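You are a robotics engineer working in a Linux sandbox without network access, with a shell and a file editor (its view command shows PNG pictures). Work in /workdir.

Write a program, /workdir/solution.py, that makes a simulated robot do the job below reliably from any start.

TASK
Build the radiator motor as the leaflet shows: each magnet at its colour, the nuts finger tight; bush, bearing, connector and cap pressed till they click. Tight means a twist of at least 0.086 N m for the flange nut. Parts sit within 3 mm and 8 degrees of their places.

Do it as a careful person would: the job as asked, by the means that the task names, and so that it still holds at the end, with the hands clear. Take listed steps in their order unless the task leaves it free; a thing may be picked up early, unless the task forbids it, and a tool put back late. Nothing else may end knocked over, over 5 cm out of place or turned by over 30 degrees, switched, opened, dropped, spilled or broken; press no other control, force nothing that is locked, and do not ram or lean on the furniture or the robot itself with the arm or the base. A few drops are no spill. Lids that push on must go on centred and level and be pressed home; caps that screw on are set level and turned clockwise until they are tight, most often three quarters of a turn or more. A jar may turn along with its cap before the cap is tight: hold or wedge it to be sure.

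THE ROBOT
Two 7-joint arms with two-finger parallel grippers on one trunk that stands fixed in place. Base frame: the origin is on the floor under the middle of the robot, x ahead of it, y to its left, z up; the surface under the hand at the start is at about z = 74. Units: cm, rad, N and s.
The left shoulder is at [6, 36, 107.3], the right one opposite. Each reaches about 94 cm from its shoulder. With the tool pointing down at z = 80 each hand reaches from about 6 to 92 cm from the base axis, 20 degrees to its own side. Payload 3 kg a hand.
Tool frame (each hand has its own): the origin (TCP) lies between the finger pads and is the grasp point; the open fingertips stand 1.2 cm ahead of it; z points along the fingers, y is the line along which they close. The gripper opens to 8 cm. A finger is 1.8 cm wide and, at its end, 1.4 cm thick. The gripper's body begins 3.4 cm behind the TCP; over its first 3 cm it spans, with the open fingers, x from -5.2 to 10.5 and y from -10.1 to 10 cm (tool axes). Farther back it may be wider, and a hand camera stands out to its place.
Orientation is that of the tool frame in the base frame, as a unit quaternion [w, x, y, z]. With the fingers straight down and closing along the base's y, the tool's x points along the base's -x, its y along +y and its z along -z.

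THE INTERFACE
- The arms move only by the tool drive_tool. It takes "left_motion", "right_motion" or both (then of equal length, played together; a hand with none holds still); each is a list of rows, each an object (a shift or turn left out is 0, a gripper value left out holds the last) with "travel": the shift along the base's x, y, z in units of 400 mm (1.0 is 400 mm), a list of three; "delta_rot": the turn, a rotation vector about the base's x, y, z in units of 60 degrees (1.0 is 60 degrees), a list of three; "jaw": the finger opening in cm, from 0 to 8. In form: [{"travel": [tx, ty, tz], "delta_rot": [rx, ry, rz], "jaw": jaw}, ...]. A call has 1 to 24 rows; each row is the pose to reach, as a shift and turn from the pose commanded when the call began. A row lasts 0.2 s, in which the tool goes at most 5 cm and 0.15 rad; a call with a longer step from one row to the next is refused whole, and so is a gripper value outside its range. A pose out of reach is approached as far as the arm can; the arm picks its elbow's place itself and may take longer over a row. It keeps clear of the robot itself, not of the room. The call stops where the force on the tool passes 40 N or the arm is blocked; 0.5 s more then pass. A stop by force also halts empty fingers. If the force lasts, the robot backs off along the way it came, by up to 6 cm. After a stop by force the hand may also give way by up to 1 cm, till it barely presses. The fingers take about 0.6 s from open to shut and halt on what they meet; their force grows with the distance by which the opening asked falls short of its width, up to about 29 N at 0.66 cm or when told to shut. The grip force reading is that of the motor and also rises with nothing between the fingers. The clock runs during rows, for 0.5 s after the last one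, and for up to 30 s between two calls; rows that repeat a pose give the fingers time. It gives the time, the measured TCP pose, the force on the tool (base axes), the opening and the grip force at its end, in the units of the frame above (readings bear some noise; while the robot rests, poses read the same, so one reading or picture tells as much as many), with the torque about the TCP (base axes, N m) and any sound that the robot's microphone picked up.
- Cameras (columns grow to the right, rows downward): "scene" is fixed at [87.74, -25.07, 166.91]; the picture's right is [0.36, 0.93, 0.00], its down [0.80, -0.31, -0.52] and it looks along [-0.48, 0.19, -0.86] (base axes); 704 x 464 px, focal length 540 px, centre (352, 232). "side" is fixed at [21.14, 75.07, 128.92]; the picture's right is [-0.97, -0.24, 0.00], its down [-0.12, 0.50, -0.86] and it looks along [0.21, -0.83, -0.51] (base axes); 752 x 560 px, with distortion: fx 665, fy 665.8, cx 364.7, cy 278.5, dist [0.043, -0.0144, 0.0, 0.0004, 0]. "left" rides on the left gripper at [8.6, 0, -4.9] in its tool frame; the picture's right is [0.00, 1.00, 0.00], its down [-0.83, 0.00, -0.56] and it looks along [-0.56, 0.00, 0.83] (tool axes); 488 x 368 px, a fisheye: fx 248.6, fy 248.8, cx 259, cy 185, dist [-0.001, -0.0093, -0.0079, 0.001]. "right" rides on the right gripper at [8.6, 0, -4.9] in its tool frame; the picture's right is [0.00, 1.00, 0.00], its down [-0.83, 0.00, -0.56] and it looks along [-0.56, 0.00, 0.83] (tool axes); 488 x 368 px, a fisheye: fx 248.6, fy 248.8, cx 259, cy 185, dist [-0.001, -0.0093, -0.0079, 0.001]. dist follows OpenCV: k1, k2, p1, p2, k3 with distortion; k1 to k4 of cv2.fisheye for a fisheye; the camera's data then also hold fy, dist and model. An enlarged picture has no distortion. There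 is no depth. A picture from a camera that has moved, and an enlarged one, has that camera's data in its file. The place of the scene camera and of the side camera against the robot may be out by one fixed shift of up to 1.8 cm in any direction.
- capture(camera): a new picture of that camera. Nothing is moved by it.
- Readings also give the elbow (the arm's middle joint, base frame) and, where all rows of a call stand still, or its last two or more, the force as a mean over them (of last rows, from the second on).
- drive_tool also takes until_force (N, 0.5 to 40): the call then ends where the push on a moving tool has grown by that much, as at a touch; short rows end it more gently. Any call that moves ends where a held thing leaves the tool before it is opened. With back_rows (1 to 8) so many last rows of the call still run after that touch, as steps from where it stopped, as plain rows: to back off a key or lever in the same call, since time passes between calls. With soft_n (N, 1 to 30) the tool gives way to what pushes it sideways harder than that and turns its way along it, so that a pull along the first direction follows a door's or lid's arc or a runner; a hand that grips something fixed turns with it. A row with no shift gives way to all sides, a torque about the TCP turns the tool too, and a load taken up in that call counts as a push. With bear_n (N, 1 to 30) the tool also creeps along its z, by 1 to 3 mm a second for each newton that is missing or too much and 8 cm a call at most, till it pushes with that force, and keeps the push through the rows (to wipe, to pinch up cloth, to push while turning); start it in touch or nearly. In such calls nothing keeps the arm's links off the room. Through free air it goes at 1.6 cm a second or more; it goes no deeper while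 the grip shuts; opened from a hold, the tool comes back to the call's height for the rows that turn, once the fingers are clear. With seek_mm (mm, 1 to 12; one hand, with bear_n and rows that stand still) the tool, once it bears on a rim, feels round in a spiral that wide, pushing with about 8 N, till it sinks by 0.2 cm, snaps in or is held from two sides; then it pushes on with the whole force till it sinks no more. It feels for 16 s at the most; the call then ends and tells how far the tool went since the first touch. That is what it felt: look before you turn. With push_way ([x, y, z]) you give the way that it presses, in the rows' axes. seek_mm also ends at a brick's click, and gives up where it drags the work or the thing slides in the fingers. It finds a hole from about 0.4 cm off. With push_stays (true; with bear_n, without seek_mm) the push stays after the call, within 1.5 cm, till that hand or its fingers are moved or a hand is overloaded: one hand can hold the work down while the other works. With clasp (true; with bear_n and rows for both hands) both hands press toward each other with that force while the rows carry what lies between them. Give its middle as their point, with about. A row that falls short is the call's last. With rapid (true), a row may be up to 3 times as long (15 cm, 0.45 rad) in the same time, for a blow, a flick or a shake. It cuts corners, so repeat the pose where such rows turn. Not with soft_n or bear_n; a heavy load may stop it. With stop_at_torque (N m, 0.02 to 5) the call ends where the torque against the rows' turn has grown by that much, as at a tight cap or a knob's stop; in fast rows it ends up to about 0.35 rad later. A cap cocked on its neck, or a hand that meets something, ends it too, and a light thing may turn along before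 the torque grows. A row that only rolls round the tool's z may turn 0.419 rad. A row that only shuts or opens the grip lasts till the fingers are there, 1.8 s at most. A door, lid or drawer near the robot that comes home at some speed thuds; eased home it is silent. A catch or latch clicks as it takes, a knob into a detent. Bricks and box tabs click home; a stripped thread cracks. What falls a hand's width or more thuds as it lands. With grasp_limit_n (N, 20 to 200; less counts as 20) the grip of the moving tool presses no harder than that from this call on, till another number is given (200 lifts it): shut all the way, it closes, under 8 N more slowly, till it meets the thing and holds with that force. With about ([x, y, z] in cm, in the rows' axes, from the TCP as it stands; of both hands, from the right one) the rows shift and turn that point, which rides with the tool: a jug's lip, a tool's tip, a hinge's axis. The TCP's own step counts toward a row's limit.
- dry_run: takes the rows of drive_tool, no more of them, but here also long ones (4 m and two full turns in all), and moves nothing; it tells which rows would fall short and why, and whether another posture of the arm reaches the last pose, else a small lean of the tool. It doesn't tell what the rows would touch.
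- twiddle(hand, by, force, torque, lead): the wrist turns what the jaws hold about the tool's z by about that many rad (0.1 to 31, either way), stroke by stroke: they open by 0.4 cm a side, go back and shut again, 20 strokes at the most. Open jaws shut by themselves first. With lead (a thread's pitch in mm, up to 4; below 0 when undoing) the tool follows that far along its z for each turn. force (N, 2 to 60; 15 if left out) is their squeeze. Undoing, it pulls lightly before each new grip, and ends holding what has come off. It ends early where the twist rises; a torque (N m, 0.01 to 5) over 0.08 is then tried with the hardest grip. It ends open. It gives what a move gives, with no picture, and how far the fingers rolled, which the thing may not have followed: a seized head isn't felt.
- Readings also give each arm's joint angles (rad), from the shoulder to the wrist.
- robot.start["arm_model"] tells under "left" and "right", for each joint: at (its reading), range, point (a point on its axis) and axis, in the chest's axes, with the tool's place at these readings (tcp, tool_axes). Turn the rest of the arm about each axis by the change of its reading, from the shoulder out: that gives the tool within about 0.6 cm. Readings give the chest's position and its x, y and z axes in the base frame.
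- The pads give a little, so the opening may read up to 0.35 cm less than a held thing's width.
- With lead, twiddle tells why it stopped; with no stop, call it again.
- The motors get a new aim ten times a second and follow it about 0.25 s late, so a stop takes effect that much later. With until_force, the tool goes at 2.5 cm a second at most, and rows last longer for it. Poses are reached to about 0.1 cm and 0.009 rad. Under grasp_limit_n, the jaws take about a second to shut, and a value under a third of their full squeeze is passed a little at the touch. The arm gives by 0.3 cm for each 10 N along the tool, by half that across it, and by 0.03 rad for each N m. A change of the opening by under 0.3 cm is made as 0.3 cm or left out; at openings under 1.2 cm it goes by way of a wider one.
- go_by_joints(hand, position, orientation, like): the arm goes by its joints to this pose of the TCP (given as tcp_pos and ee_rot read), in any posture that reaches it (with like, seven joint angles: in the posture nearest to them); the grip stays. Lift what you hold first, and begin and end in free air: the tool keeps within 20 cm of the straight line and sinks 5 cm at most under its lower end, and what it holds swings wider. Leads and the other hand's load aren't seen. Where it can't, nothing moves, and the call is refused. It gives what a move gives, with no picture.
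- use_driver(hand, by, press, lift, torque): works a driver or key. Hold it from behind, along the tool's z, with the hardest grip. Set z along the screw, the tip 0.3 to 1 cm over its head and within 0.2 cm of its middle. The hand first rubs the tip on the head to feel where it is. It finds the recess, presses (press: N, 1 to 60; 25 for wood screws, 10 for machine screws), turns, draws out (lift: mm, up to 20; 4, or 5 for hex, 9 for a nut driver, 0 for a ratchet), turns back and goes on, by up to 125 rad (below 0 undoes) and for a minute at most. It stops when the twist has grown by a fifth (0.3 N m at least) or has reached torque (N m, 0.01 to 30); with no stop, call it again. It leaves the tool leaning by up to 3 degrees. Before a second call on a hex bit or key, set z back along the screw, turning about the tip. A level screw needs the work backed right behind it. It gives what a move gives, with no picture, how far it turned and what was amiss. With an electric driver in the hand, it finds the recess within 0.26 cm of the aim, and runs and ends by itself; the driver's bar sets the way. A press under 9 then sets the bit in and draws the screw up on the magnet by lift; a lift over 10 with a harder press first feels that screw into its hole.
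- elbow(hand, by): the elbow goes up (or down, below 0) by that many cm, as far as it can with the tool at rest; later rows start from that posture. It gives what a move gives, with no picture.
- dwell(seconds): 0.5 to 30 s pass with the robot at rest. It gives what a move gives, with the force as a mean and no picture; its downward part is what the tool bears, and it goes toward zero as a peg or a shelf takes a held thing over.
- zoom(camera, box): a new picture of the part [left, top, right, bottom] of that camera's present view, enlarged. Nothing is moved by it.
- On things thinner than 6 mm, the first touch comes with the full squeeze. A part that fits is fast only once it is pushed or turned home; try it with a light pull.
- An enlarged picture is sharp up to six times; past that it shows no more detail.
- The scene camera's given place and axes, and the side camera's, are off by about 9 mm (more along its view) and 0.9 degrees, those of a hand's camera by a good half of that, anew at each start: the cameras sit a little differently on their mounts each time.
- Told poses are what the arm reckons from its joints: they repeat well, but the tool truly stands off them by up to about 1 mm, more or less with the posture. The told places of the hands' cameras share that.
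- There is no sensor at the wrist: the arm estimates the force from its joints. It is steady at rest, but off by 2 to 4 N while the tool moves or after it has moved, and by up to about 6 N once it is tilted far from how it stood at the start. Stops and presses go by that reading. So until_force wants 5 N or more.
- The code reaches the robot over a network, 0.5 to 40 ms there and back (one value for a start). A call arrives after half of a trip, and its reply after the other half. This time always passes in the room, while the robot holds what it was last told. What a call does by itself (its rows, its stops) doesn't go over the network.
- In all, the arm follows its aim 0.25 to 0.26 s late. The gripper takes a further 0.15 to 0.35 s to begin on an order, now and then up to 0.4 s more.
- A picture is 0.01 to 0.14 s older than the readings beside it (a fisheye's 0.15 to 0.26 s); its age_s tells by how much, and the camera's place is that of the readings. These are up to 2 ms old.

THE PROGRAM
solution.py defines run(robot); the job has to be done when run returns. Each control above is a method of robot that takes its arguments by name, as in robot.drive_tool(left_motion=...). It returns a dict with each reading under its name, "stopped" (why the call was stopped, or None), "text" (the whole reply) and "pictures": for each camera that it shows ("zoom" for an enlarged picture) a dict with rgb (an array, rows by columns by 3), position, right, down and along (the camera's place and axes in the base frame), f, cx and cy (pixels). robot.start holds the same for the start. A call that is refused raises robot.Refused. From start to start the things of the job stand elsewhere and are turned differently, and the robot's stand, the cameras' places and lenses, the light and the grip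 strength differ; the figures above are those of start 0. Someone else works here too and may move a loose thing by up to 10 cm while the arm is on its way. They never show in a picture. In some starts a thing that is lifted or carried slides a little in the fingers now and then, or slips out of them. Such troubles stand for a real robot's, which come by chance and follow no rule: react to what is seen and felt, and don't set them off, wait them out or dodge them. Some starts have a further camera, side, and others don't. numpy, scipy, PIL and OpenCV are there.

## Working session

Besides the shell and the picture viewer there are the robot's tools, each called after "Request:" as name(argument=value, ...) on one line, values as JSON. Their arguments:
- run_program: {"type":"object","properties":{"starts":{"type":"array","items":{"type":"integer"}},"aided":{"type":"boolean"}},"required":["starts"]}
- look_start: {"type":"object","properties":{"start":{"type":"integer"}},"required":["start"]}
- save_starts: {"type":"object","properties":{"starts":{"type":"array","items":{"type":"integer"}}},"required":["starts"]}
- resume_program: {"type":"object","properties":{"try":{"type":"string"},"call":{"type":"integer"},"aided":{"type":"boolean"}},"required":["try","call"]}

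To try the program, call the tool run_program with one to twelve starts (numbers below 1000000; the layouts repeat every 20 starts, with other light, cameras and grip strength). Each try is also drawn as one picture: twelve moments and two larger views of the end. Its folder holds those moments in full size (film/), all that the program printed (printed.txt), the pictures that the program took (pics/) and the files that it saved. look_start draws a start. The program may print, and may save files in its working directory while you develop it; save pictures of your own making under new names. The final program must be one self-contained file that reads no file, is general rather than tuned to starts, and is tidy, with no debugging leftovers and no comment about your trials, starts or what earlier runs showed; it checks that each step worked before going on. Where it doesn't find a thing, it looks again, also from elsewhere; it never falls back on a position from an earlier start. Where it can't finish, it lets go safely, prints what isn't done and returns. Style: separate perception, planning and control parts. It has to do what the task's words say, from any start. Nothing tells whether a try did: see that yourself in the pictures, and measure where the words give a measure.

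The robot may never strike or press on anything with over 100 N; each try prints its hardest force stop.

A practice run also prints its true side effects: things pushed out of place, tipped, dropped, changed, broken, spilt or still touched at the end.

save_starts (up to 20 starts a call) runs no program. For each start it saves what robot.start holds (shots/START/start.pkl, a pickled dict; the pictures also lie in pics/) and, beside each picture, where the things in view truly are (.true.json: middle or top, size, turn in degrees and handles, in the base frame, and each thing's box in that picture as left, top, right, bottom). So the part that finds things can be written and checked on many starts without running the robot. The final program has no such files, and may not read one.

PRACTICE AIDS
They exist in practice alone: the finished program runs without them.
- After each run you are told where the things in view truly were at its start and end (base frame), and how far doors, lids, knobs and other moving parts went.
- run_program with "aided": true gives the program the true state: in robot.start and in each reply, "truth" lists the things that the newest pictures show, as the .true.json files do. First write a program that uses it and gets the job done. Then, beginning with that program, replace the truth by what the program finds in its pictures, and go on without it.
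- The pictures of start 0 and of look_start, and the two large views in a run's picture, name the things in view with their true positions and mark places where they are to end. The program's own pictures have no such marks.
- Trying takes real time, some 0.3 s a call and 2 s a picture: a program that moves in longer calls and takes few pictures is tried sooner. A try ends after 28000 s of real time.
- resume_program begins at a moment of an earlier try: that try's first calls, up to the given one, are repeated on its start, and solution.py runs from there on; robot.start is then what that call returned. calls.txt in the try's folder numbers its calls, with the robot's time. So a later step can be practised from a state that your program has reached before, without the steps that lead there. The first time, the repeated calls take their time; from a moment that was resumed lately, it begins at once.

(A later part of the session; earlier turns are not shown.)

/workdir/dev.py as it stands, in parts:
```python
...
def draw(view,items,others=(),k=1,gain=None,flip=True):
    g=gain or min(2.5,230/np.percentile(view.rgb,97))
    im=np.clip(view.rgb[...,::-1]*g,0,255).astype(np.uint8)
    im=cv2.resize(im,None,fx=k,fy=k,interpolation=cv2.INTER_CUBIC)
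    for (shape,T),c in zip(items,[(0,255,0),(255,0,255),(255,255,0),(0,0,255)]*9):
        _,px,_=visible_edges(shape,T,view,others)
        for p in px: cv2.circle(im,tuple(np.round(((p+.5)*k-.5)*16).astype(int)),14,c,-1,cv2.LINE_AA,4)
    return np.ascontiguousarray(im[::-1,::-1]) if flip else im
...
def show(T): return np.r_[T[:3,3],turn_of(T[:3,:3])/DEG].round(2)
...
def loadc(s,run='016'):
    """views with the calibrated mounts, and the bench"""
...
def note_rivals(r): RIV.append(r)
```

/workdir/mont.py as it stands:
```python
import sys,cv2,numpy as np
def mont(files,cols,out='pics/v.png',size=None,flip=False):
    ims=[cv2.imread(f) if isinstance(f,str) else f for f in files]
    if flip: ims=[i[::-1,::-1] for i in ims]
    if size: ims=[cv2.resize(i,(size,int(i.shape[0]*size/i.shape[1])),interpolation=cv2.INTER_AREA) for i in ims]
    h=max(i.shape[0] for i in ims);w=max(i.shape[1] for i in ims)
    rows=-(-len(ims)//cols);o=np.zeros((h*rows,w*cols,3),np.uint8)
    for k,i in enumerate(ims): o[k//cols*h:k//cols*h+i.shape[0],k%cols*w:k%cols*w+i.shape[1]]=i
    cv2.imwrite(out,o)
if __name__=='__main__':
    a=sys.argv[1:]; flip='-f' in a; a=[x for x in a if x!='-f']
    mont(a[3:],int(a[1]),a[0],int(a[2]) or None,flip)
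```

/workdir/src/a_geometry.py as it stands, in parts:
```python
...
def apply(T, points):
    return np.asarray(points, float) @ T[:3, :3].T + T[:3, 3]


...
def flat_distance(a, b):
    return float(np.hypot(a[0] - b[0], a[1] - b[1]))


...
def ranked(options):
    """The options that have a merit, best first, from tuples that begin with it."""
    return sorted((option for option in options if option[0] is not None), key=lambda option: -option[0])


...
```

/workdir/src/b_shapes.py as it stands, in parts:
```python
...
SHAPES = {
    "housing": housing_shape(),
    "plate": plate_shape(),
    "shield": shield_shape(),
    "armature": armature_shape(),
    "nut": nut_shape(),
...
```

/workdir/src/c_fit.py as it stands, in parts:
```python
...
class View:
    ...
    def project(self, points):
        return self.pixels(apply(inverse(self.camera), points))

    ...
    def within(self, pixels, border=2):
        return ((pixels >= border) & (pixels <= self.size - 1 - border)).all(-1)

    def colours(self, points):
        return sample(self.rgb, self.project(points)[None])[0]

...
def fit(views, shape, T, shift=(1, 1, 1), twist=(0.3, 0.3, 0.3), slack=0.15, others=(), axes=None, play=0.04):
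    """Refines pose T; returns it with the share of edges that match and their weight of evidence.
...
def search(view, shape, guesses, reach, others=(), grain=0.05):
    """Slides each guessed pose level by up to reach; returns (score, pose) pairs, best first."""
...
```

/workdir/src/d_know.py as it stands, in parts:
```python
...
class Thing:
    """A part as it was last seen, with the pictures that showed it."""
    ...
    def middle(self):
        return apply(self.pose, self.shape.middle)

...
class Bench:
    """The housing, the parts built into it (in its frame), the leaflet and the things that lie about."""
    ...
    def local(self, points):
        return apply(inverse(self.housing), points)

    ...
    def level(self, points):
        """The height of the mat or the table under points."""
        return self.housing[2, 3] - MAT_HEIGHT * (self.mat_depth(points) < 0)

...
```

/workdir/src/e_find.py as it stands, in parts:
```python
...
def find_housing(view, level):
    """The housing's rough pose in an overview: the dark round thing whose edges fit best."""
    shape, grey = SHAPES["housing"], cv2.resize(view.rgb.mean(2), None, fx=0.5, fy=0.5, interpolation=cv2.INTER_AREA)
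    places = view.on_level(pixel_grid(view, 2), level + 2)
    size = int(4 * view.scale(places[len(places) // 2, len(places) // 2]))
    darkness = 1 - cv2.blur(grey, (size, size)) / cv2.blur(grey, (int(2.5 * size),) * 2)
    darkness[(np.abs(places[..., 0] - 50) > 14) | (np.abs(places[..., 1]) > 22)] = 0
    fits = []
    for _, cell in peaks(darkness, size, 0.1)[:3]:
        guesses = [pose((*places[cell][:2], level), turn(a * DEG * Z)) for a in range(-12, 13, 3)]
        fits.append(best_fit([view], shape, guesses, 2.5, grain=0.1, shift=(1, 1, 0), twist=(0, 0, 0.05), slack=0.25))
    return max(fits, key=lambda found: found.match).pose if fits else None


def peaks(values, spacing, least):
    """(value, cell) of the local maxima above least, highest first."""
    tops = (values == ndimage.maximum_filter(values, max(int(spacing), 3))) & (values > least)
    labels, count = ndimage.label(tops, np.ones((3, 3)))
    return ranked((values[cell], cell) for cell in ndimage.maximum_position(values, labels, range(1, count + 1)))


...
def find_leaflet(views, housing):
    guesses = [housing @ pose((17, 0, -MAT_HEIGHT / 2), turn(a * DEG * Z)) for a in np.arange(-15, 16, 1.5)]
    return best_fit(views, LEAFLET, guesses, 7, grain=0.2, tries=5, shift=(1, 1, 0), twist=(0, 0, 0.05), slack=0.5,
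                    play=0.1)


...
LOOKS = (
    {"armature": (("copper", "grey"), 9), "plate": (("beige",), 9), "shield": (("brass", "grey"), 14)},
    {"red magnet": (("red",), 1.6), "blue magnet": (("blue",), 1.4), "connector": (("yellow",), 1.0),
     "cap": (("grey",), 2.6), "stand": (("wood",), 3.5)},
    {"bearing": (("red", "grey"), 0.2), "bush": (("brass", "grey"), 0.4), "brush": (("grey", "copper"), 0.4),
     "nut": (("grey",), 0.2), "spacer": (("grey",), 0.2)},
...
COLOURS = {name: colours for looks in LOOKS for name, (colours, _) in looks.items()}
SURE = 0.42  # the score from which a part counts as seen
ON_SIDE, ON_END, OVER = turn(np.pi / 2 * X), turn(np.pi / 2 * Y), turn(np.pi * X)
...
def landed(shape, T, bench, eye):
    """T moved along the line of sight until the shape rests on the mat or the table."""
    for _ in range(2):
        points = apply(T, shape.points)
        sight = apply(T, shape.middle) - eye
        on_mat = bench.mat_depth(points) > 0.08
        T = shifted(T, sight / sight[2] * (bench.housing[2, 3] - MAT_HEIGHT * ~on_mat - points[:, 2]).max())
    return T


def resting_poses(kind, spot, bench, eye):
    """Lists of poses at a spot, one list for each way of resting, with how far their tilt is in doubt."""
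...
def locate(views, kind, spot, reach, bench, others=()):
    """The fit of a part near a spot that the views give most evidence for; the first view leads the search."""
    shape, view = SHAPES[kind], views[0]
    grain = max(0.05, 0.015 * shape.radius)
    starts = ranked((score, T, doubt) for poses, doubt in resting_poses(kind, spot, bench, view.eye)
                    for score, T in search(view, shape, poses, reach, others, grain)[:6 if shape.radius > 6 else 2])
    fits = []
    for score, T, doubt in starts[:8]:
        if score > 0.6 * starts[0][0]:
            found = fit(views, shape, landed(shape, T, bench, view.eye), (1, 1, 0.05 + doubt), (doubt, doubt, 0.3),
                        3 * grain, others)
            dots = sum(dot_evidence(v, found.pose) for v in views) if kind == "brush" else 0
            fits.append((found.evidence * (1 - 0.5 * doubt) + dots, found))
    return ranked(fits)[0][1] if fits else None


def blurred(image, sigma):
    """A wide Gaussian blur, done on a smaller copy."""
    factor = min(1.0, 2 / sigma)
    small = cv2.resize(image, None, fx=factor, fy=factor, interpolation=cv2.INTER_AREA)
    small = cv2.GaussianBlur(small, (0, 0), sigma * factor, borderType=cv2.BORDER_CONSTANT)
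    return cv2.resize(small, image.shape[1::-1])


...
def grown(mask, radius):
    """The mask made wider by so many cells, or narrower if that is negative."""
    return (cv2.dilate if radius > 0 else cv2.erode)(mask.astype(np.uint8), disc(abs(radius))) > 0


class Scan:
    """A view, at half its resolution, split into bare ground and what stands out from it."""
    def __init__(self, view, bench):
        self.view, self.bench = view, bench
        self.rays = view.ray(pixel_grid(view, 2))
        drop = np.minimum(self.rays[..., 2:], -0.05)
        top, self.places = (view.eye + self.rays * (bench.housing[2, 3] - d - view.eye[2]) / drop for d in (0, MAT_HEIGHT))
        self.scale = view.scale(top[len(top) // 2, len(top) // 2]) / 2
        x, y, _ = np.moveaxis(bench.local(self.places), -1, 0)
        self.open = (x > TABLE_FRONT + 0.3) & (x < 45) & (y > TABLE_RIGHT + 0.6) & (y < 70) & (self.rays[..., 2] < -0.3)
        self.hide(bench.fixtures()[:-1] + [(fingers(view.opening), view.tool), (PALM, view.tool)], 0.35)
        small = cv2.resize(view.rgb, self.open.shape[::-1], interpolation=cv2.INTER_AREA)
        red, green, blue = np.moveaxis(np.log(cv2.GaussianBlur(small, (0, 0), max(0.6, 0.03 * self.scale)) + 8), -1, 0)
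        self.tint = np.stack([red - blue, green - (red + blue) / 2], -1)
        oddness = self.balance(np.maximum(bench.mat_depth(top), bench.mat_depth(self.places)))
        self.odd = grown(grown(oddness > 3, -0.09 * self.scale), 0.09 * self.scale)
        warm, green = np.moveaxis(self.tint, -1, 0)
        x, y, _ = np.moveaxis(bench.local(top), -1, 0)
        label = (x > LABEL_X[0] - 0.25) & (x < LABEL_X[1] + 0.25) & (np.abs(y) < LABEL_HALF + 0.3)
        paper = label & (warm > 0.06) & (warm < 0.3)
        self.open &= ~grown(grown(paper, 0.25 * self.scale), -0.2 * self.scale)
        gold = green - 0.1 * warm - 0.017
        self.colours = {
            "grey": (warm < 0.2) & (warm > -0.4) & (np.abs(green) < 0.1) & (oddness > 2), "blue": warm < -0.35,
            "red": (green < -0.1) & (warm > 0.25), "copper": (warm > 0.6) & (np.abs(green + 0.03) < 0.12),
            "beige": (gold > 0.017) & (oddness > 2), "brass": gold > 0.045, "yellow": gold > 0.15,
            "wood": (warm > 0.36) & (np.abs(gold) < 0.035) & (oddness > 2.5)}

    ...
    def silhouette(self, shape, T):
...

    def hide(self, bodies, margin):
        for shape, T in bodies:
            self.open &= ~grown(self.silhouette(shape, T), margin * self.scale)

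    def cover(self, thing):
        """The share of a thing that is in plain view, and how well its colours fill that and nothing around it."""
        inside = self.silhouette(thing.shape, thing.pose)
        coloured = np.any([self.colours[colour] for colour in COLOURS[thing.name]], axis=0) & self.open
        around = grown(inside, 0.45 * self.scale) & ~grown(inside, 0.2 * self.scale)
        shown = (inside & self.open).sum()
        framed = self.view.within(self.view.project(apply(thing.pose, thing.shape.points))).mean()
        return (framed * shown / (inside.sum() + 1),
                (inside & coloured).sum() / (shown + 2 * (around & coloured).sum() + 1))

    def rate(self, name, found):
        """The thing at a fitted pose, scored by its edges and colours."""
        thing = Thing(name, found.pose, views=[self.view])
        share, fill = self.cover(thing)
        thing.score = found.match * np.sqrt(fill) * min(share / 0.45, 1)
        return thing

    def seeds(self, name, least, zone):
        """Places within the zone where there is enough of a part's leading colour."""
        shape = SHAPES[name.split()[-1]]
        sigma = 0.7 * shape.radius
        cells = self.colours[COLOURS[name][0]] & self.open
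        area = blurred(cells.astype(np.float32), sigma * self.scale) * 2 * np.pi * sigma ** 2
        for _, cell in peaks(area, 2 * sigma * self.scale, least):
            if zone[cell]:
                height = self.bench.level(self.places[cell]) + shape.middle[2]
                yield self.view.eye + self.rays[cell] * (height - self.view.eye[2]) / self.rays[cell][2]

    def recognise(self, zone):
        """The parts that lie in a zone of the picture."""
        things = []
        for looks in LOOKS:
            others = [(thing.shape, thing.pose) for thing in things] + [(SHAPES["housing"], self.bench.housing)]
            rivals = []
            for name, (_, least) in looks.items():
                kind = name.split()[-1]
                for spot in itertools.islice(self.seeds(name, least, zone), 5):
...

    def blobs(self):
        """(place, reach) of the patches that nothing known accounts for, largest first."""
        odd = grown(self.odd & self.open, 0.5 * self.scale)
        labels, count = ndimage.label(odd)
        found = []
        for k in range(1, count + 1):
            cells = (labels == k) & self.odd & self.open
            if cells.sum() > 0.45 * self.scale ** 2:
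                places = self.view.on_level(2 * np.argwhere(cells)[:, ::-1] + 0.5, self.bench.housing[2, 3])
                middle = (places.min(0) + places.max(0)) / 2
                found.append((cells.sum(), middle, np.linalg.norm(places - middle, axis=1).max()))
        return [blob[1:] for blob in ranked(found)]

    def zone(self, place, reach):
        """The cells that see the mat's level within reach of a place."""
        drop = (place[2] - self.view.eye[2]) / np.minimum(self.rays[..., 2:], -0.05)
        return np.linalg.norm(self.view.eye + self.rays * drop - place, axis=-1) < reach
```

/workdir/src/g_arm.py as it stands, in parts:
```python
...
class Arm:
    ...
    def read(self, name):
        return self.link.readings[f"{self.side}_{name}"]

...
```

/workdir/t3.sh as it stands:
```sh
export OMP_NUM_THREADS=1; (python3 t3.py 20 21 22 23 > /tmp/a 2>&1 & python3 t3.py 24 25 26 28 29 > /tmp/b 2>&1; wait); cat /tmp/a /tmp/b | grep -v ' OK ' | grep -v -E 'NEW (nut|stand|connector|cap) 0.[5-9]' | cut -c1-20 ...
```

View /workdir/pics/v.png

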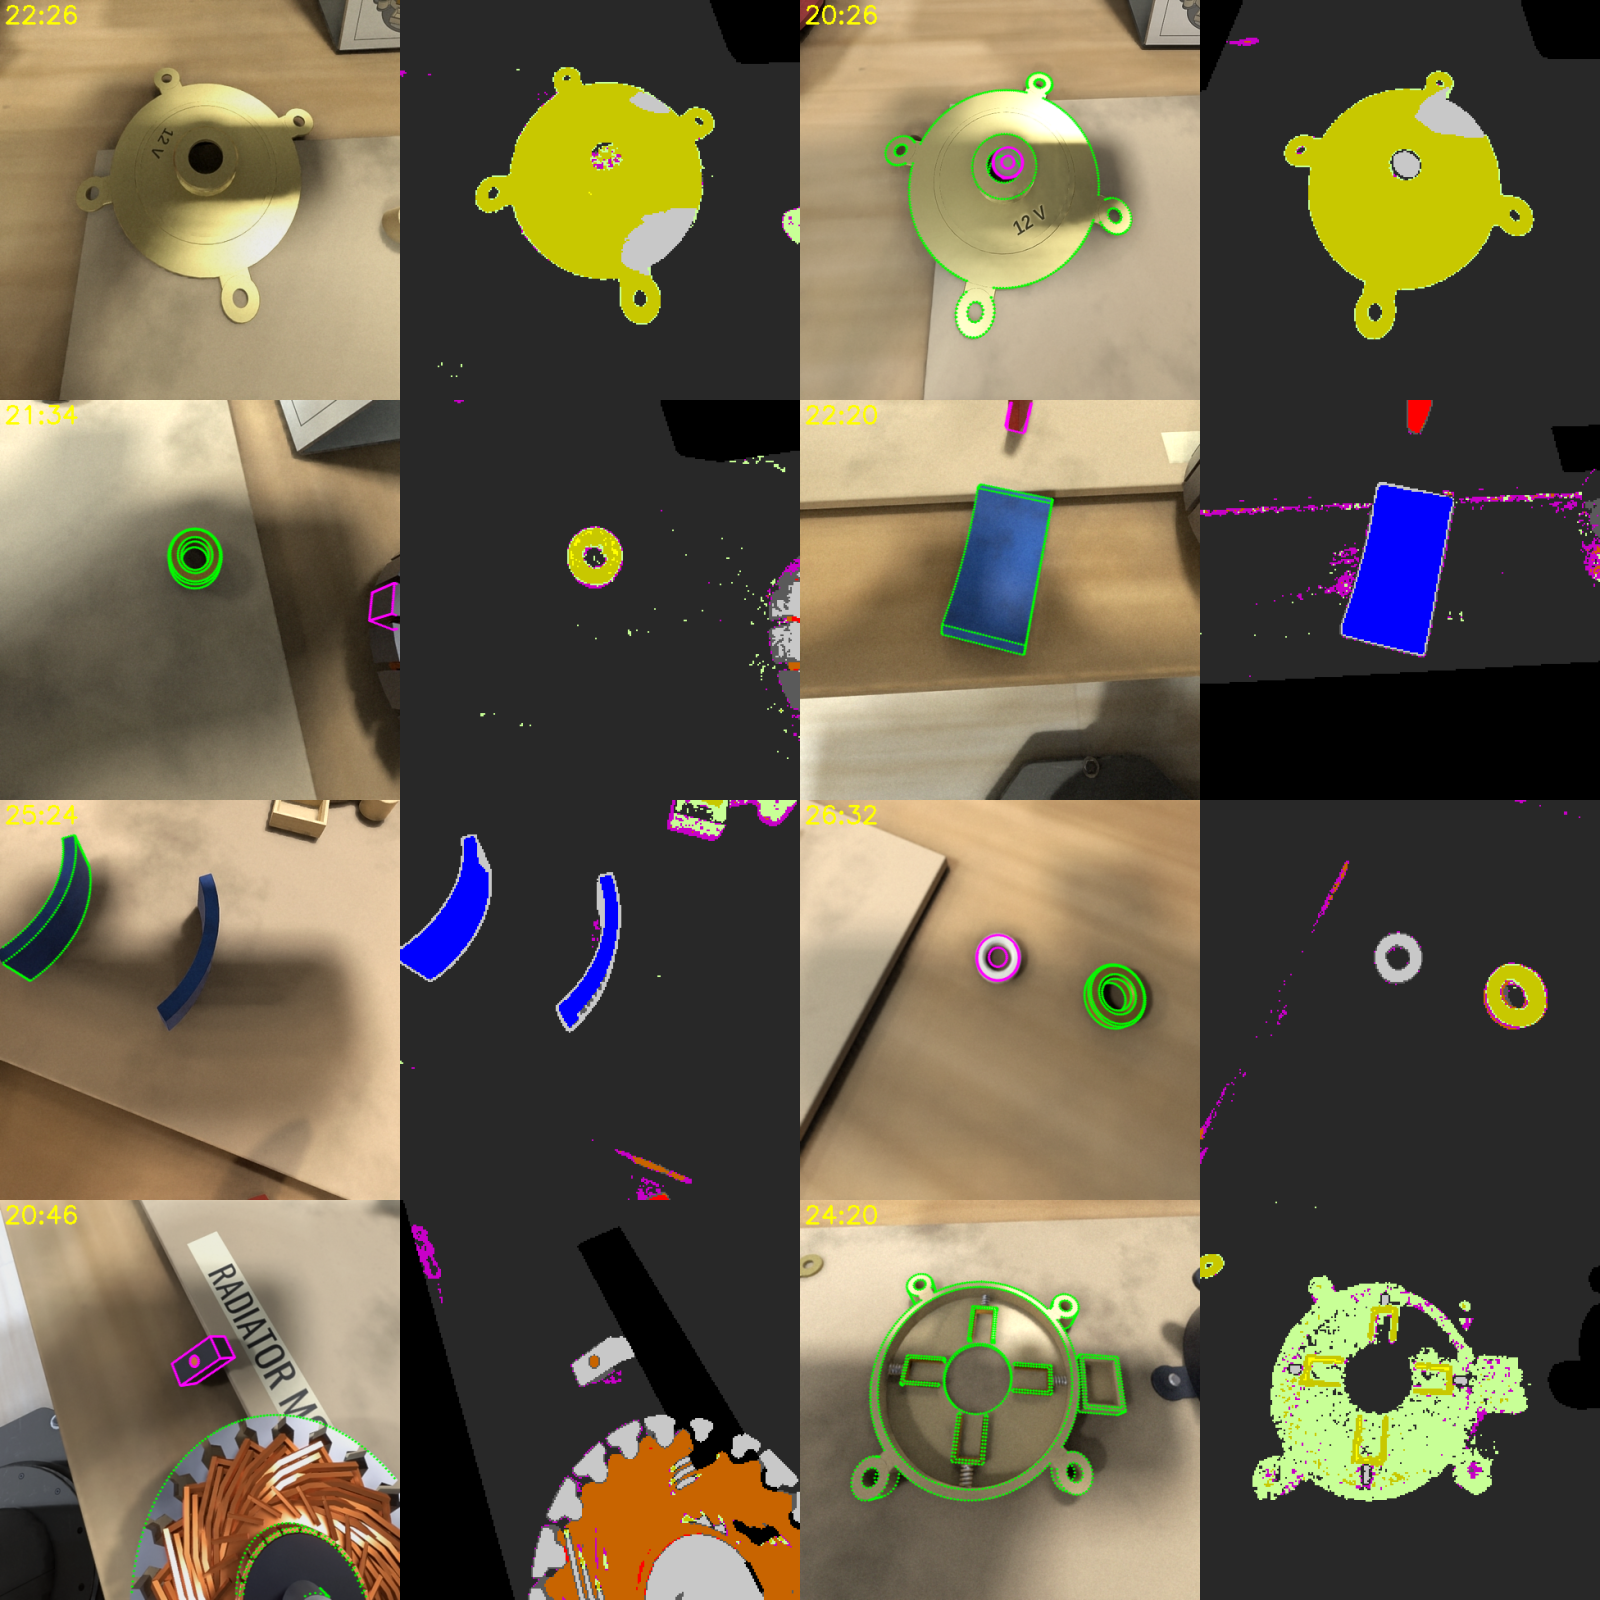

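```bash
cd /workdir && python3 - <<'EOF'
p='src/e_find.py'; s=open(p).read()
a=s.index("    def hide(self, bodies, margin):"); b=s.index("    def blobs(self):")
s=s[:a]+'''    def hide(self, bodies, margin):
        for shape, T in bodies:
            self.open &= ~ndimage.binary_fill_holes(grown(self.silhouette(shape, T), margin * self.scale))

    def cover(self, thing):
        """The share of a thing that is in plain view, and how well its colours fill that and nothing around it."""
        inside = self.silhouette(thing.shape, thing.pose)
        coloured = np.any([self.colours[colour] for colour in COLOURS[thing.name]], axis=0) & self.open
        around = grown(inside, 0.45 * self.scale) & ~grown(inside, 0.2 * self.scale)
        shown = (inside & self.open).sum()
        framed = self.view.within(self.view.project(apply(thing.pose, thing.shape.points))).mean()
        return (framed ** 6 * shown / (inside.sum() + 1),
                (inside & coloured).sum() / (shown + 2 * (around & coloured).sum() + 1))

    def rate(self, name, found):
        """The thing at a fitted pose, scored by its edges and colours."""
        thing = Thing(name, found.pose, views=[self.view])
        share, fill = self.cover(thing)
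        thing.score = found.match * fill * min(share / 0.45, 1)
        return thing

    def seeds(self, name, least, zone):
        """Places within the zone where there is enough of a part's leading colour."""
        shape = SHAPES[name.split()[-1]]
        sigma = 0.7 * shape.radius
        cells = self.colours[COLOURS[name][0]] & self.open
        area = blurred(cells.astype(np.float32), sigma * self.scale) * 2 * np.pi * sigma ** 2
        for _, cell in peaks(area, 2 * sigma * self.scale, least):
            if zone[cell]:
                height = self.bench.level(self.places[cell]) + shape.middle[2]
                yield self.view.eye + self.rays[cell] * (height - self.view.eye[2]) / self.rays[cell][2]

    def recognise(self, zone):
        """The parts that lie in a zone of the picture."""
        things = []
        for looks in LOOKS:
            tried, rivals = collections.defaultdict(list), []
            while True:
                others = [(thing.shape, thing.pose) for thing in things] + [(SHAPES["housing"], self.bench.housing)]
                for name, (_, least) in looks.items():
                    kind = name.split()[-1]
                    reach = 0.5 + 0.35 * SHAPES[kind].radius
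                    for spot in itertools.islice(self.seeds(name, least, zone), 5):
                        if all(flat_distance(spot, other) > reach / 2 for other in tried[name]):
                            tried[name].append(spot)
                            found = locate([self.view], kind, spot, reach, self.bench, others)
                            rivals += [(name, found)] if found else []
                rated = ranked((self.rate(*rival).score, rival) for rival in rivals)
                note_rivals([self.rate(*rival) for rival in rivals])
                rivals = [rival for score, rival in rated if score > SURE / 2]
                if not rated or rated[0][0] < SURE:
                    break
                things.append(self.rate(*rivals.pop(0)))
                self.hide([(things[-1].shape, things[-1].pose)], 0.25)
        return things

'''+s[b:]
s=s.replace("SURE = 0.42","SURE = 0.37")
open(p,'w').write(s)
EOF
cat > t6.py <<'EOF'
from dev import *
V,H=loadc(22); b=Bench(H,find_leaflet([V[0],V[5]],H).pose); v=V[26]
print([t for t in v.truth if 'shield' in t['name']])
sc=Scan(v,b); sp=list(sc.seeds('shield',14,sc.zone(v.point,9))); print(sp)
sh=SHAPES['shield']; ims=[]
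for poses,doubt in resting_poses('shield',sp[0],b,v.eye):
    r=search(v,sh,poses,0.5+.35*sh.radius,(),0.1)
    for s_,T in r[:3]:
        f=fit([v],sh,landed(sh,T,b,v.eye),(1,1,.05+doubt),(doubt,doubt,.3),.3); print(doubt,round(s_,3),show(T),show(f.pose),f.match,f.evidence); ims.append(draw(v,[(sh,f.pose)]))
mont(ims,3,size=400)
EOF
python3 t6.py
```

```text
[{'name': 'motor end shield', 'centre': [63.0, 27.6, 75.7], 'size': [10.9, 10.5, 1.6], 'yaw': 152.0, 'tilt': 0, 'foot_top_z': [74.9, 76.5]}]
[array([61.163, 27.777, 75.758])]
0.0 0.191 [63.84 27.47 74.97  0.    0.   52.  ] [63.5  27.4  74.97  0.    0.   51.24] 0.10429687478195808 -137.44921890480975
0.0 0.184 [ 63.79  27.48  74.97   0.     0.   -28.  ] [ 63.48  27.44  74.99   0.     0.   -28.69] 0.11463690616005899 -129.5517073448383
0.0 0.177 [ 64.1   27.01  74.97   0.     0.   -32.  ] [ 64.25  27.19  74.98   0.     0.   -29.09] 0.09883314424448884 -140.5238001633909
```

View /workdir/pics/v.png

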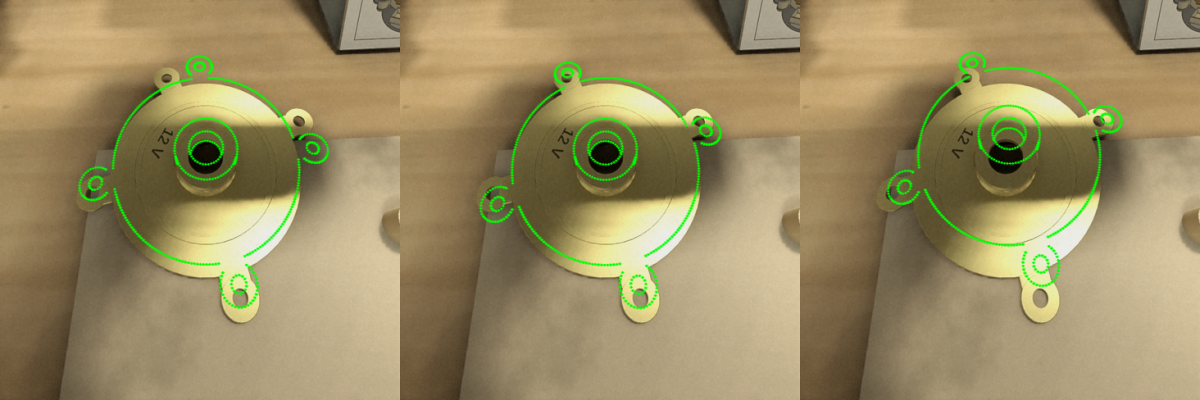

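```bash
cd /workdir && python3 - <<'EOF'
p='src/e_find.py'; s=open(p).read()
old=s[s.index("    starts = ranked((score, T, doubt) for poses"):s.index("    fits = []\n    for score, T, doubt in starts[:8]")]
new='''    for _ in range(2):
        starts = ranked((score, T, doubt) for poses, doubt in resting_poses(kind, spot, bench, view.eye)
                        for score, T in search(view, shape, poses, reach, others, grain)[:6 if shape.radius > 6 else 2])
        spot, before = apply(starts[0][1], shape.middle) if starts else spot, spot
        if flat_distance(spot, before) * shape.radius < 0.15 * np.linalg.norm(spot - view.eye):
            break  # near enough to the first spot for the perspective to have been right
'''
s=s.replace(old,new)
s=s.replace('''        area = blurred(cells.astype(np.float32), sigma * self.scale) * 2 * np.pi * sigma ** 2
''','''        area = blurred(cells * self.spread, sigma * self.scale) * 2 * np.pi * sigma ** 2
''')
s=s.replace('''        x, y, _ = np.moveaxis(bench.local(self.places), -1, 0)
        self.open =''','''        self.spread = (self.scale * (top - view.eye) @ view.camera[:3, 2] * 2 / view.f) ** 2
        x, y, _ = np.moveaxis(bench.local(self.places), -1, 0)
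        self.open =''')
open(p,'w').write(s)
EOF
sh t3.sh
```

```text
20 30 NEW cap 0.48 riv 0 - tilt 0  [ 43.  -47.6  74.4] cover [0.32 0.94] 0.9
20 38 NEW stand 0.43 riv 0 - tilt 0  [ 56.1 -17.9  75.4] cover [1.   0.64] 0.7
20 40 NEW connector 0.41 riv 0 - tilt 89  [ 33.  -13.2  74.6] cover [0.24 0.98] 1.2
25 30 BAD nut 0.48 riv 0.22 brush tilt 93  [ 39.9 -40.5  74.7] cover [1.   0.82] 0.8
26 20 MISS brush plate [58.8, 5.2, 75.7] [('plate', 0.37), ('bush', 0.12), ('nut', 0.1)]
28 33 NEW stand 0.49 riv 0 - tilt 0  [ 51.1 -12.8  75.5] cover [1.   0.85] 1.3
stand 4 0.5125 min 0.43 maxriv 
spacer 7 0.588571 min 0.55 maxriv 0.51
cap 3 0.51 min 0.48 maxriv 
nut 42 0.66881 min 0.53 maxriv 0.35
red_magnet 18 0.831111 min 0.7 maxriv 
connector 7 0.632857 min 0.41 maxriv 
plate 8 0.51625 min 0.4 maxriv 
bush 11 0.62 min 0.53 maxriv 0.15
armature 9 0.554444 min 0.49 maxriv 
shield 9 0.732222 min 0.66 maxriv 0.14
blue_magnet 22 0.773636 min 0.5 maxriv 
bearing 9 0.631111 min 0.6 maxriv 0.21
brush 43 0.653023 min 0.48 maxriv 0.37
2.52917
```

```bash
cd /workdir && ls runs | tr '\n' ' '; ls runs/015*; cat runs/014*/printed.txt | cut -c1-330 | tail -32; cat runs/015*/printed.txt | cut -c1-330 | head -40; ls pics
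```

```text
002_start0 003_start0 004_start0 005_start3 006_start0 006_start1 006_start2 006_start3 006_start4 006_start5 007_start0 008_start0 009_start0 010_start0 011_start0 012_start0 013_start0 014_start0 015_start0 016_start20 016_start21 016_start22 016_start23 016_start24 016_start25 016_start26 016_start27 016_start28 016_start29 calls.txt
film
film.png
pics
printed.txt
replies.txt
solution.py
views.pks
[5 v0] top [ 52.14  -4.35  80.42   6.14   2.96 -88.47] 0.63
[9 v0] 0.85
[14 v1] CHECK brush [ 0.3  -0.04  0.5  -2.79  6.88 -0.14] 0.66
[17 v2] top [59.78 30.21 75.04  0.    0.   26.14] 0.77
[20 v3] two [59.73 30.26 75.04 -0.   -0.   26.12] 0.7
[24 v3] at grasp True [-0.03 -0.09  0.05] [0.5 0.3 0.1] [-48.88  -0.     0.  ]
[25 v3] shut 3.19 29.1 [-0.8  0.3  0.9]
[27 v4] held [-0.05 -0.08  0.01  0.06  0.35  0.01] [-0.04 -0.08  0.01] 0.61
[28 v5] motor [52.1  -1.87 75.02 -0.13 -0.2  -0.04] 0.63 [ 0.  0. -0.]
[32 v5] offered [-0.17 -0.16 -0.07] [ 0.   -0.08  1.48]
[33 v5] down True [ 0.   -0.07 -0.01] [ 0.  -0.7  2. ] 3.19  []
[34 v6] held [ 0.   -0.01 -0.   -0.14  0.35 -0.05] [ 0.01 -0.01 -0.  ] 0.58
[37 v7] CHECK shield [-0.03 -0.05  0.12  0.47  0.16 -0.3 ] 0.64
[40 v8] top [ 39.17 -17.81  74.99  -0.     0.     0.09] 0.75
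[43 v9] two [ 39.16 -17.81  74.99   0.    -0.     0.07] 0.8
[49 v9] at grasp True [ 0.05  0.03 -0.01] [-0.4  0.4  1.2] [60.07 -0.   -0.  ]
[50 v9] shut 1.13 28.6 [-0.9  0.6  0.4]
[52 v10] held [ 0.06  0.06  0.03  0.83  0.27 -0.34] [0.07 0.04 0.03] 0.87
[53 v11] motor [52.08 -1.84 75.07 -0.2  -0.09 -0.08] 0.63 [-0.  0.  0.]
[57 v11] offered [-0.42 -0.32  0.15] [-0.06  0.    1.07]
[58 v11] down False [0.   0.06 0.58] [-0.6 -0.7  1.1] 1.12 stopped in row 8 (right hand): the force on the tool changed []
[59 v12] held [ 0.03 -0.01  0.   -0.32 -0.23  0.  ] [0.02 0.   0.  ] 0.88
[60 v12] [-0.   -0.1   0.44] 1.94 [-0.4  0.3  1.3] None ['fingers rolled: 19.024', 'strokes: 7']
[62 v13] [ 0.   -0.1   0.33] 1.94 [-0.3  0.9  0.1] None ['fingers rolled: 15.708', 'strokes: 6']
[64 v14] [ 0.03 -0.07  0.32] 1.92 [ 0.  -0.3  1.6] the twist at the wrist rose to the torque asked for ['fingers rolled: 2.374', 'strokes: 3', 'stopped: the twist at the wrist rose to the torque asked for']
[4 v0] nut [ 0.04 -0.08  0.  ] 26.7 0.87 [-33.36   0.76  -1.06]
[5 v0] 0.1 724.6 ['fingers rolled: 0.035', 'strokes: 2'] [] the twist at the wrist rose to the torque asked for
[6 v1] nut [ 0.05 -0.09  0.01] 21.9 0.86 [-38.29   0.82  -0.77]
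[7 v1] 0.1 736.3 ['fingers rolled: 0.035', 'strokes: 2'] [] the twist at the wrist rose to the torque asked for
[8 v2] nut [ 0.08 -0.11  0.01] 18.4 0.85 [-42.31   0.77  -0.54]
[9 v2] 0.13 748.0 ['fingers rolled: 0.035', 'strokes: 2'] [] the twist at the wrist rose to the torque asked for
[10 v3] nut [ 0.06 -0.09  0.01] 17.4 0.86 [-46.57   0.84  -0.36]
[11 v3] 0.16 788.0 ['fingers rolled: 1.955', 'strokes: 6'] [] the twist at the wrist rose to the torque asked for
[12 v4] nut [0.07 0.01 0.  ] 10.4 0.87 [5.96 0.55 0.37]
[13 v4] 0.2 814.4 ['fingers rolled: 3.002', 'strokes: 4'] [] None
[14 v5] nut [0.06 0.03 0.  ] 10.3 0.88 [13.45  0.7   0.89]
[15 v5] 0.3 834.1 ['fingers rolled: 3.002', 'strokes: 3'] [] None
[16 v6] nut [ 0.05 -0.08  0.  ] 10.8 0.86 [-38.43   0.8    0.21]
[17 v6] 0.5 849.9 ['fingers rolled: 3.002', 'strokes: 2'] [] None
[18 v7] nut [-0.04 -0.12  0.  ] 10.6 0.84 [-90.98   0.97  -0.49]
[21 v8] top [ 43.09 -47.52  74.09  -0.     0.    -5.98] 0.51
[24 v9] two [ 43.09 -47.53  74.08   0.    -0.    -5.99] 0.59
[27 v9] at grasp True [-0.05 -0.02 -0.04] [-1.  -0.3  1.2] [24.01 -0.   -0.  ]
[28 v9] shut 2.67 27.3 [-0.9 -0.6  1. ]
[30 v10] held [ 0.03  0.01 -0.07  0.35 -4.86  0.02] [-0.09  0.   -0.08] 0.5
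[31 v11] motor [52.11 -1.87 75.09 -0.18 -0.43  0.  ] 0.56 [ 0.  0. -0.]
[35 v11] offered [0.34 0.18 0.01] [ 0.03 -0.05  0.97]
[36 v11] down False [0.06 0.03 0.53] [-0.3 -1.1  1.2] 3.87 stopped in row 7 (right hand): the force on the tool changed []
[37 v12] held [ 0.   -0.02 -0.01 -0.37 -0.34 -0.03] [-0.   -0.01 -0.01] 0.45
[38 v12] press 12 None [52.11 -1.75 83.32] [-1.3  1.7 12.1] 3.87 []
[39 v12] press 26 None [52.12 -1.73 83.26] [-5.5 -1.3 27.5] 3.87 ['heard: snap']
[40 v13] held [ 0.05  0.   -0.04 -0.11 -3.31 -0.01] [-0.03  0.   -0.04] 0.49
[45 v14] CHECK cap [ 0.01  0.03  0.07  1.71 -1.71  0.  ] 0.55
[47 v15] top [ 33.1  -14.55  75.01 -70.38  72.03  68.28] 0.91
[49 v15] stand up -7.685073485977635 0.0 1.406257223291519 [ 39.14 -13.55  76.41] [89.5 -0.   0. ]
[51 v16] two [ 33.05 -14.52  74.85 -68.49  70.    69.46] 0.82
[55 v16] at grasp True [-0.01  0.    0.03] [-0.5  0.   0.8] [-0.53 -0.11  0.07]
[56 v16] shut 2.54 29.2 [-0.5  0.1  0.7]
[58 v17] held [-0.03  0.05  0.08  0.3   0.55  0.06] [-0.02  0.05  0.07] 0.66
[64 v19] top [  40.45  -13.96   75.82  126.79   -1.41 -127.26] 0.89
[66 v19] stand up 1.1482485248314087 52.0 2.1579137255759684 [ 38.35 -13.39  77.16] [150.18  52.     0.  ]
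[68 v20] two [  40.42  -13.92   75.73 -125.75    0.54  128.42] 0.81
[70 v20] at grasp True [ 0.02 -0.01  0.01] [-1.8 -0.3  1.7] [ -0.39 -31.    -0.07]
[71 v20] shut 1.94 29.0 [-1.6 -0.3  1.7]
[74 v21] held [-0.01  0.03  0.07 -0.15 -1.43  0.05] [-0.05  0.03  0.04] 0.78
l21.png
l25.png
m0.png
m1.png
v.png
v2.png
```

```bash
cd /workdir && tail -32 runs/014*/solution.py | cut -c1-260; echo ------; tail -30 runs/015*/solution.py | cut -c1-260; tail -14 runs/015*/printed.txt | cut -c1-250; ls runs/00[2-6]*/pics | head -60 | tr '\n' ' '
```

```text
    s=arm.follow([arm.tool]*rows,bear_n=n,**o); note('press',n,s,arm.tool[:3,3],arm.force,arm.opening,heard(arm))
def check(h,arm,kind,seat,up=5,tw=(.05,.05,.05)):
    b=h.bench
    arm.move(shifted(arm.tool,up*Z)); v=arm.look(apply(b.housing@seat,SHAPES[kind].middle),SHAPES[kind].radius+1.5)
    T,m=fit([v],SHAPES[kind],b.housing@seat,(.2,.2,.2),tw,0.2,b.bodies()); note('CHECK',kind,show(inverse(b.housing@seat)@T),round(m,2))
    b.built.append(Thing(kind,seat))
def mseat(a): return spin(a*DEG)@pose((MAGNET_CENTRE,0,LEDGE))
def have(b,*names):
    for n in names:
        t=N[n]; b.loose.remove(t); b.built.append(Thing(t.kind,SEAT[n]))
def bseat(a): return spin(a*DEG)@pose((2.55,0,4.68))
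def nseat(k): return pose(STUDS[k]+6.23*Z)
SEAT=dict(bush=pose(FLOOR*Z),r1=mseat(90),u1=mseat(0),u2=mseat(180),r2=mseat(-90),armature=pose(FLOOR*Z),plate=pose(RIM*Z),b1=bseat(0),b2=bseat(90),b3=bseat(180),b4=bseat(-90),spacer=pose(5.8*Z),bearing=pose(6.42*Z),shield=pose(5.98*Z),n1=nseat(0),n2=nseat(1),
def heard(arm): return [l for l in extra(arm.link.readings) if not l.startswith(('stops so','stopped in row'))]
def run(robot):
    h,L,R,b=setup(robot); have(b,'bush','r1','u1','u2','armature','plate','b1','b2','b3','spacer','bearing')
    t=N['b4']; t.pose=b.housing@spin(-90*DEG)@pose((2.3,0,5.25),turn(9*DEG*Y))
    GRIPS['brush']=grips_from_above(0.45,0.88,HALVES)
    R.move(shifted(R.tool,3*Z)); views=h.inspect(R,t,-90*DEG)
    g=GRIPS['brush'][0 if strain(t.pose@GRIPS['brush'][0].tool,-1)<.8 else 1]
    tool=pose((b.housing@SEAT['b4'])[:3,3]+vec(0,0.15,1.0+TIP),attitude(90*DEG)); h.travel(R,shifted(tool,3*Z),jaw=1.6); R.creep(-3*Z,1.5); R.grip(0); note(R.opening); R.creep(0.3*Z); R.creep(-0.35*Y); R.grip(1.5); b.loose.remove(t); check(h,R,'brush',SEAT['b4
    h.travel(R,pose((42,-40,100),attitude(0)))
    hold=h.fetch(L,N['shield'],[SEAT['shield']])
    tool,seat=h.offer(hold,[SEAT['shield']],1.3)
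    down(L,tool,8); h.see_held(hold); L.grip(4.2); check(h,L,'shield',seat,6)
    h.travel(L,pose((42,40,100),attitude(0)))
    hold=h.fetch(R,N['n1'],[SEAT['n1']])
    tool,seat=h.offer(hold,[SEAT['n1']],0.91)
    down(R,tool,6,0.6); h.see_held(hold)
    for k in range(3):
        r=R.link.call('twiddle',hand='right',by=25,force=15,torque=0.1,lead=1.0); note((R.tool-tool)[:3,3],R.opening,R.force,r['stopped'],heard(R)); R.look(apply(b.housing,STUDS[0]+6.8*Z),2)
        if r['stopped']: break
------
def check(h,arm,kind,seat,up=5,tw=(.05,.05,.05)):
    b=h.bench
    arm.move(shifted(arm.tool,up*Z)); v=arm.look(apply(b.housing@seat,SHAPES[kind].middle),SHAPES[kind].radius+1.5)
    T,m=fit([v],SHAPES[kind],b.housing@seat,(.2,.2,.2),tw,0.2,b.bodies()); note('CHECK',kind,show(inverse(b.housing@seat)@T),round(m,2))
    b.built.append(Thing(kind,seat))
def mseat(a): return spin(a*DEG)@pose((MAGNET_CENTRE,0,LEDGE))
def have(b,*names):
    for n in names:
        t=N[n]; b.loose.remove(t); b.built.append(Thing(t.kind,SEAT[n]))
def bseat(a): return spin(a*DEG)@pose((2.55,0,4.68))
def nseat(k): return pose(STUDS[k]+6.23*Z)
SEAT=dict(bush=pose(FLOOR*Z),r1=mseat(90),u1=mseat(0),u2=mseat(180),r2=mseat(-90),armature=pose(FLOOR*Z),plate=pose(RIM*Z),b1=bseat(0),b2=bseat(90),b3=bseat(180),b4=bseat(-90),spacer=pose(5.8*Z),bearing=pose(6.42*Z),shield=pose(5.98*Z),n1=nseat(0),n2=nseat(1),
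def heard(arm): return [l for l in extra(arm.link.readings) if not l.startswith(('stops so','stopped in row'))]
def run(robot):
    h,L,R,b=setup(robot); have(b,'bush','r1','u1','u2','armature','plate','b1','b2','b3','b4','spacer','bearing','shield')
    b.loose.remove(N['n1']); P=b.housing@SEAT['n1']
    def see():
        v=R.look(P[:3,3]+0.5*Z,1.6)
        g=search(v,SHAPES['nut'],[P@spin(a*DEG) for a in range(0,60,6)],0.4,keep=1)[0][1]
        T,m=fit([v],SHAPES['nut'],g,(.2,.2,.03),(0,0,.2),0.1,play=0.01); note('nut',(T-P)[:3,3],round(wrap(heading(T[:3,0]),60*DEG)/DEG,1),round(m,2),wrist_angles(R.tool,-1)/DEG); return T
    R.creep(-0.3*Z); see()
    for tq in (0.1,0.1,0.13,0.16,0.2,0.3,0.5):
        r=R.link.call('twiddle',hand='right',by=3,force=15,torque=tq,lead=1.0); note(tq,r['t'],heard(R)[:2],[l for l in heard(R) if 'heard' in l],r['stopped']); see()
    R.move(shifted(R.tool,4*Z)); b.built.append(Thing('nut',SEAT['n1']))
    hold=h.fetch(R,N['cap'],[SEAT['cap']])
    tool,seat=h.offer(hold,[SEAT['cap']],0.8)
    down(R,tool,8,0.6); h.see_held(hold); press(R,12); press(R,26); h.see_held(hold); R.creep(0.7*Z); R.grip(5); check(h,R,'cap',seat,3,(.05,.05,0))
    hold=h.fetch(R,N['conn'],[SEAT['conn']])
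    tool,seat=h.offer(hold,[SEAT['conn']],0.9)
    down(R,tool,8,0.6); h.see_held(hold); press(R,12); press(R,26); h.see_held(hold); R.creep(0.7*Z); R.grip(2.8); check(h,R,'connector',seat,3)
[74 v21] held [-0.01  0.03  0.07 -0.15 -1.43  0.05] [-0.05  0.03  0.04] 0.78
[80 v23] top [ 39.01 -13.75  74.99  -0.     0.   -29.79] 0.72
[83 v24] two [ 39.01 -13.77  75.     0.    -0.   -29.91] 0.77
[85 v24] at grasp True [-0.03  0.02  0.  ] [-0.8 -1.8  1. ] [150.09   0.    -0.  ]
[86 v24] shut 1.92 28.4 [0.7 0.7 0.9]
[89 v25] held [-0.05  0.03  0.01 -0.61  0.74 -0.16] [-0.01  0.06  0.01] 0.83
[90 v26] motor [52.07 -1.86 75.16  0.28 -0.69  0.06] 0.48 [-0. -0. -0.]
[94 v26] offered [-0.12  0.42 -0.33] [ 0.06 -0.06  1.03]
[95 v26] down False [0.08 0.01 0.46] [-0.3  0.7  0. ] 1.92 stopped in row 10 (right hand): the force on the tool change []
[96 v27] held [-0.02  0.01  0.01 -0.31 -0.03 -0.96] [-0.02  0.02  0.01] 0.79
[97 v27] press 12 None [45.78 -1.9  82.89] [-3.4  0.3 12. ] 1.92 []
[98 v27] press 26 None [45.79 -1.87 82.43] [-5.8 -3.5 25.7] 1.92 ['heard: snap']
[99 v28] held [ 0.09 -0.03  0.01 -0.05  5.62 -0.86] [ 0.36 -0.03 -0.  ] 0.61
[104 v29] CHECK connector [ 0.15  0.03  0.05 -0.07 -1.08 -0.26] 0.91
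runs/002_start0/pics: 000_left.json 000_left.png 000_right.json 000_right.png 000_scene.json 000_scene.png 000_side.json 000_side.png 002_left.json 002_left.png 003_zoom.json 003_zoom.png  runs/003_start0/pics: 000_left.json 000_left.png 000_right.json 000_right.png 000_scene.json 000_scene.png 000_side.json 000_side.png 002_zoom.json 002_zoom.png 003_zoom.json 003_zoom.png 004_zoom.json 004_zoom.png 005_zoom.json 005_zoom.png 006_zoom.json 006_zoom.png 007_zoom.json 007_zoom.png 008_zoom.json 008_zoom.png 009_zoom.json 009_zoom.png 011_left.json 011_left.png 012_zoom.json 012_zoom.png 013_zoom.json 013_zoom.png 014_zoom.json 014_zoom.png 015_zoom.json 015_zoom.png 016_zoom.json 016_zoom.png  runs/004_start0/pics: 000_left.json 000_left.png 000_right.json 000_right.png 000_scene.json 000_scene.png 000_side.json 
```

```bash
cd /workdir && grep -A22 -m1 'twiddle' runs/014*/replies.txt | cut -c1-400 | grep -v '^left'; grep -h -A3 'dry_run' runs/01[45]*/replies.txt | cut -c1-400 | head -12; grep -h -i -E 'stopped|blocked' runs/016*/replies.txt | cut -c1-200 | sed 's/[0-9.]\+/N/g' | sort | uniq -c
```

```text
#60 twiddle {'hand': 'right', 'by': 25, 'force': 15, 'torque': 0.1, 'lead': 1.0}
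t: 624.6
right_tcp_pos: [47.52, 1.85, 83.2]
right_ee_rot: [-0.005, 0.767, 0.642, -0.007]
right_force: [-0.4, 0.3, 1.3]
right_mean force: [-0.42, 0.24, 1.21]
right_moment: [-0.11, 0.06, -0.07]
right_opening: 1.94
right_grasp_force: 0.1
right_joint angles: [-1.244, -1.073, 1.901, 2.065, 1.237, 1.093, 1.751]
right_elbow: [4.1, -6.01, 120.0]
chest position: [-0.0, -0.01, 107.3]
chest axes: [[1.0, 0.0, 0.0], [0.0, 1.0, 0.0], [0.0, 0.0, 1.0]]
stops so far: 1, the hardest at 54 N
#18 dry_run {'left_motion': (1, [-5.34, 6.8, -14.11], None)}
every row is in reach
#19 drive_tool {'left_motion': (10, [-5.34, 6.8, -10.61], 4.0200000000000005)}
t: 515.0
--
#41 dry_run {'right_motion': (1, [-4.19, -7.23, -10.53], None)}
every row is in reach
#42 drive_tool {'right_motion': (9, [-4.19, -7.23, -7.03], 2.01)}
t: 542.6
--
#22 dry_run {'right_motion': (1, [-7.43, -4.29, -11.47], None)}
every row is in reach
      1 stopped in row N (right hand): the arm was blocked (forearm on something outside); the commanded pose is now the measured one
      1 stopped in row N (right hand): the arm was blocked; the commanded pose is now the measured one
```

```bash
cd /workdir && python3 - <<'EOF'
import cv2,glob
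from mont import mont
fs=['runs/002_start0/pics/003_zoom.png']+sorted(glob.glob('runs/003_start0/pics/*zoom.png'))[:7]
mont([cv2.imread(f)[::-1,::-1].copy() for f in fs],4,size=380)
EOF
```

```text
(no output)
```

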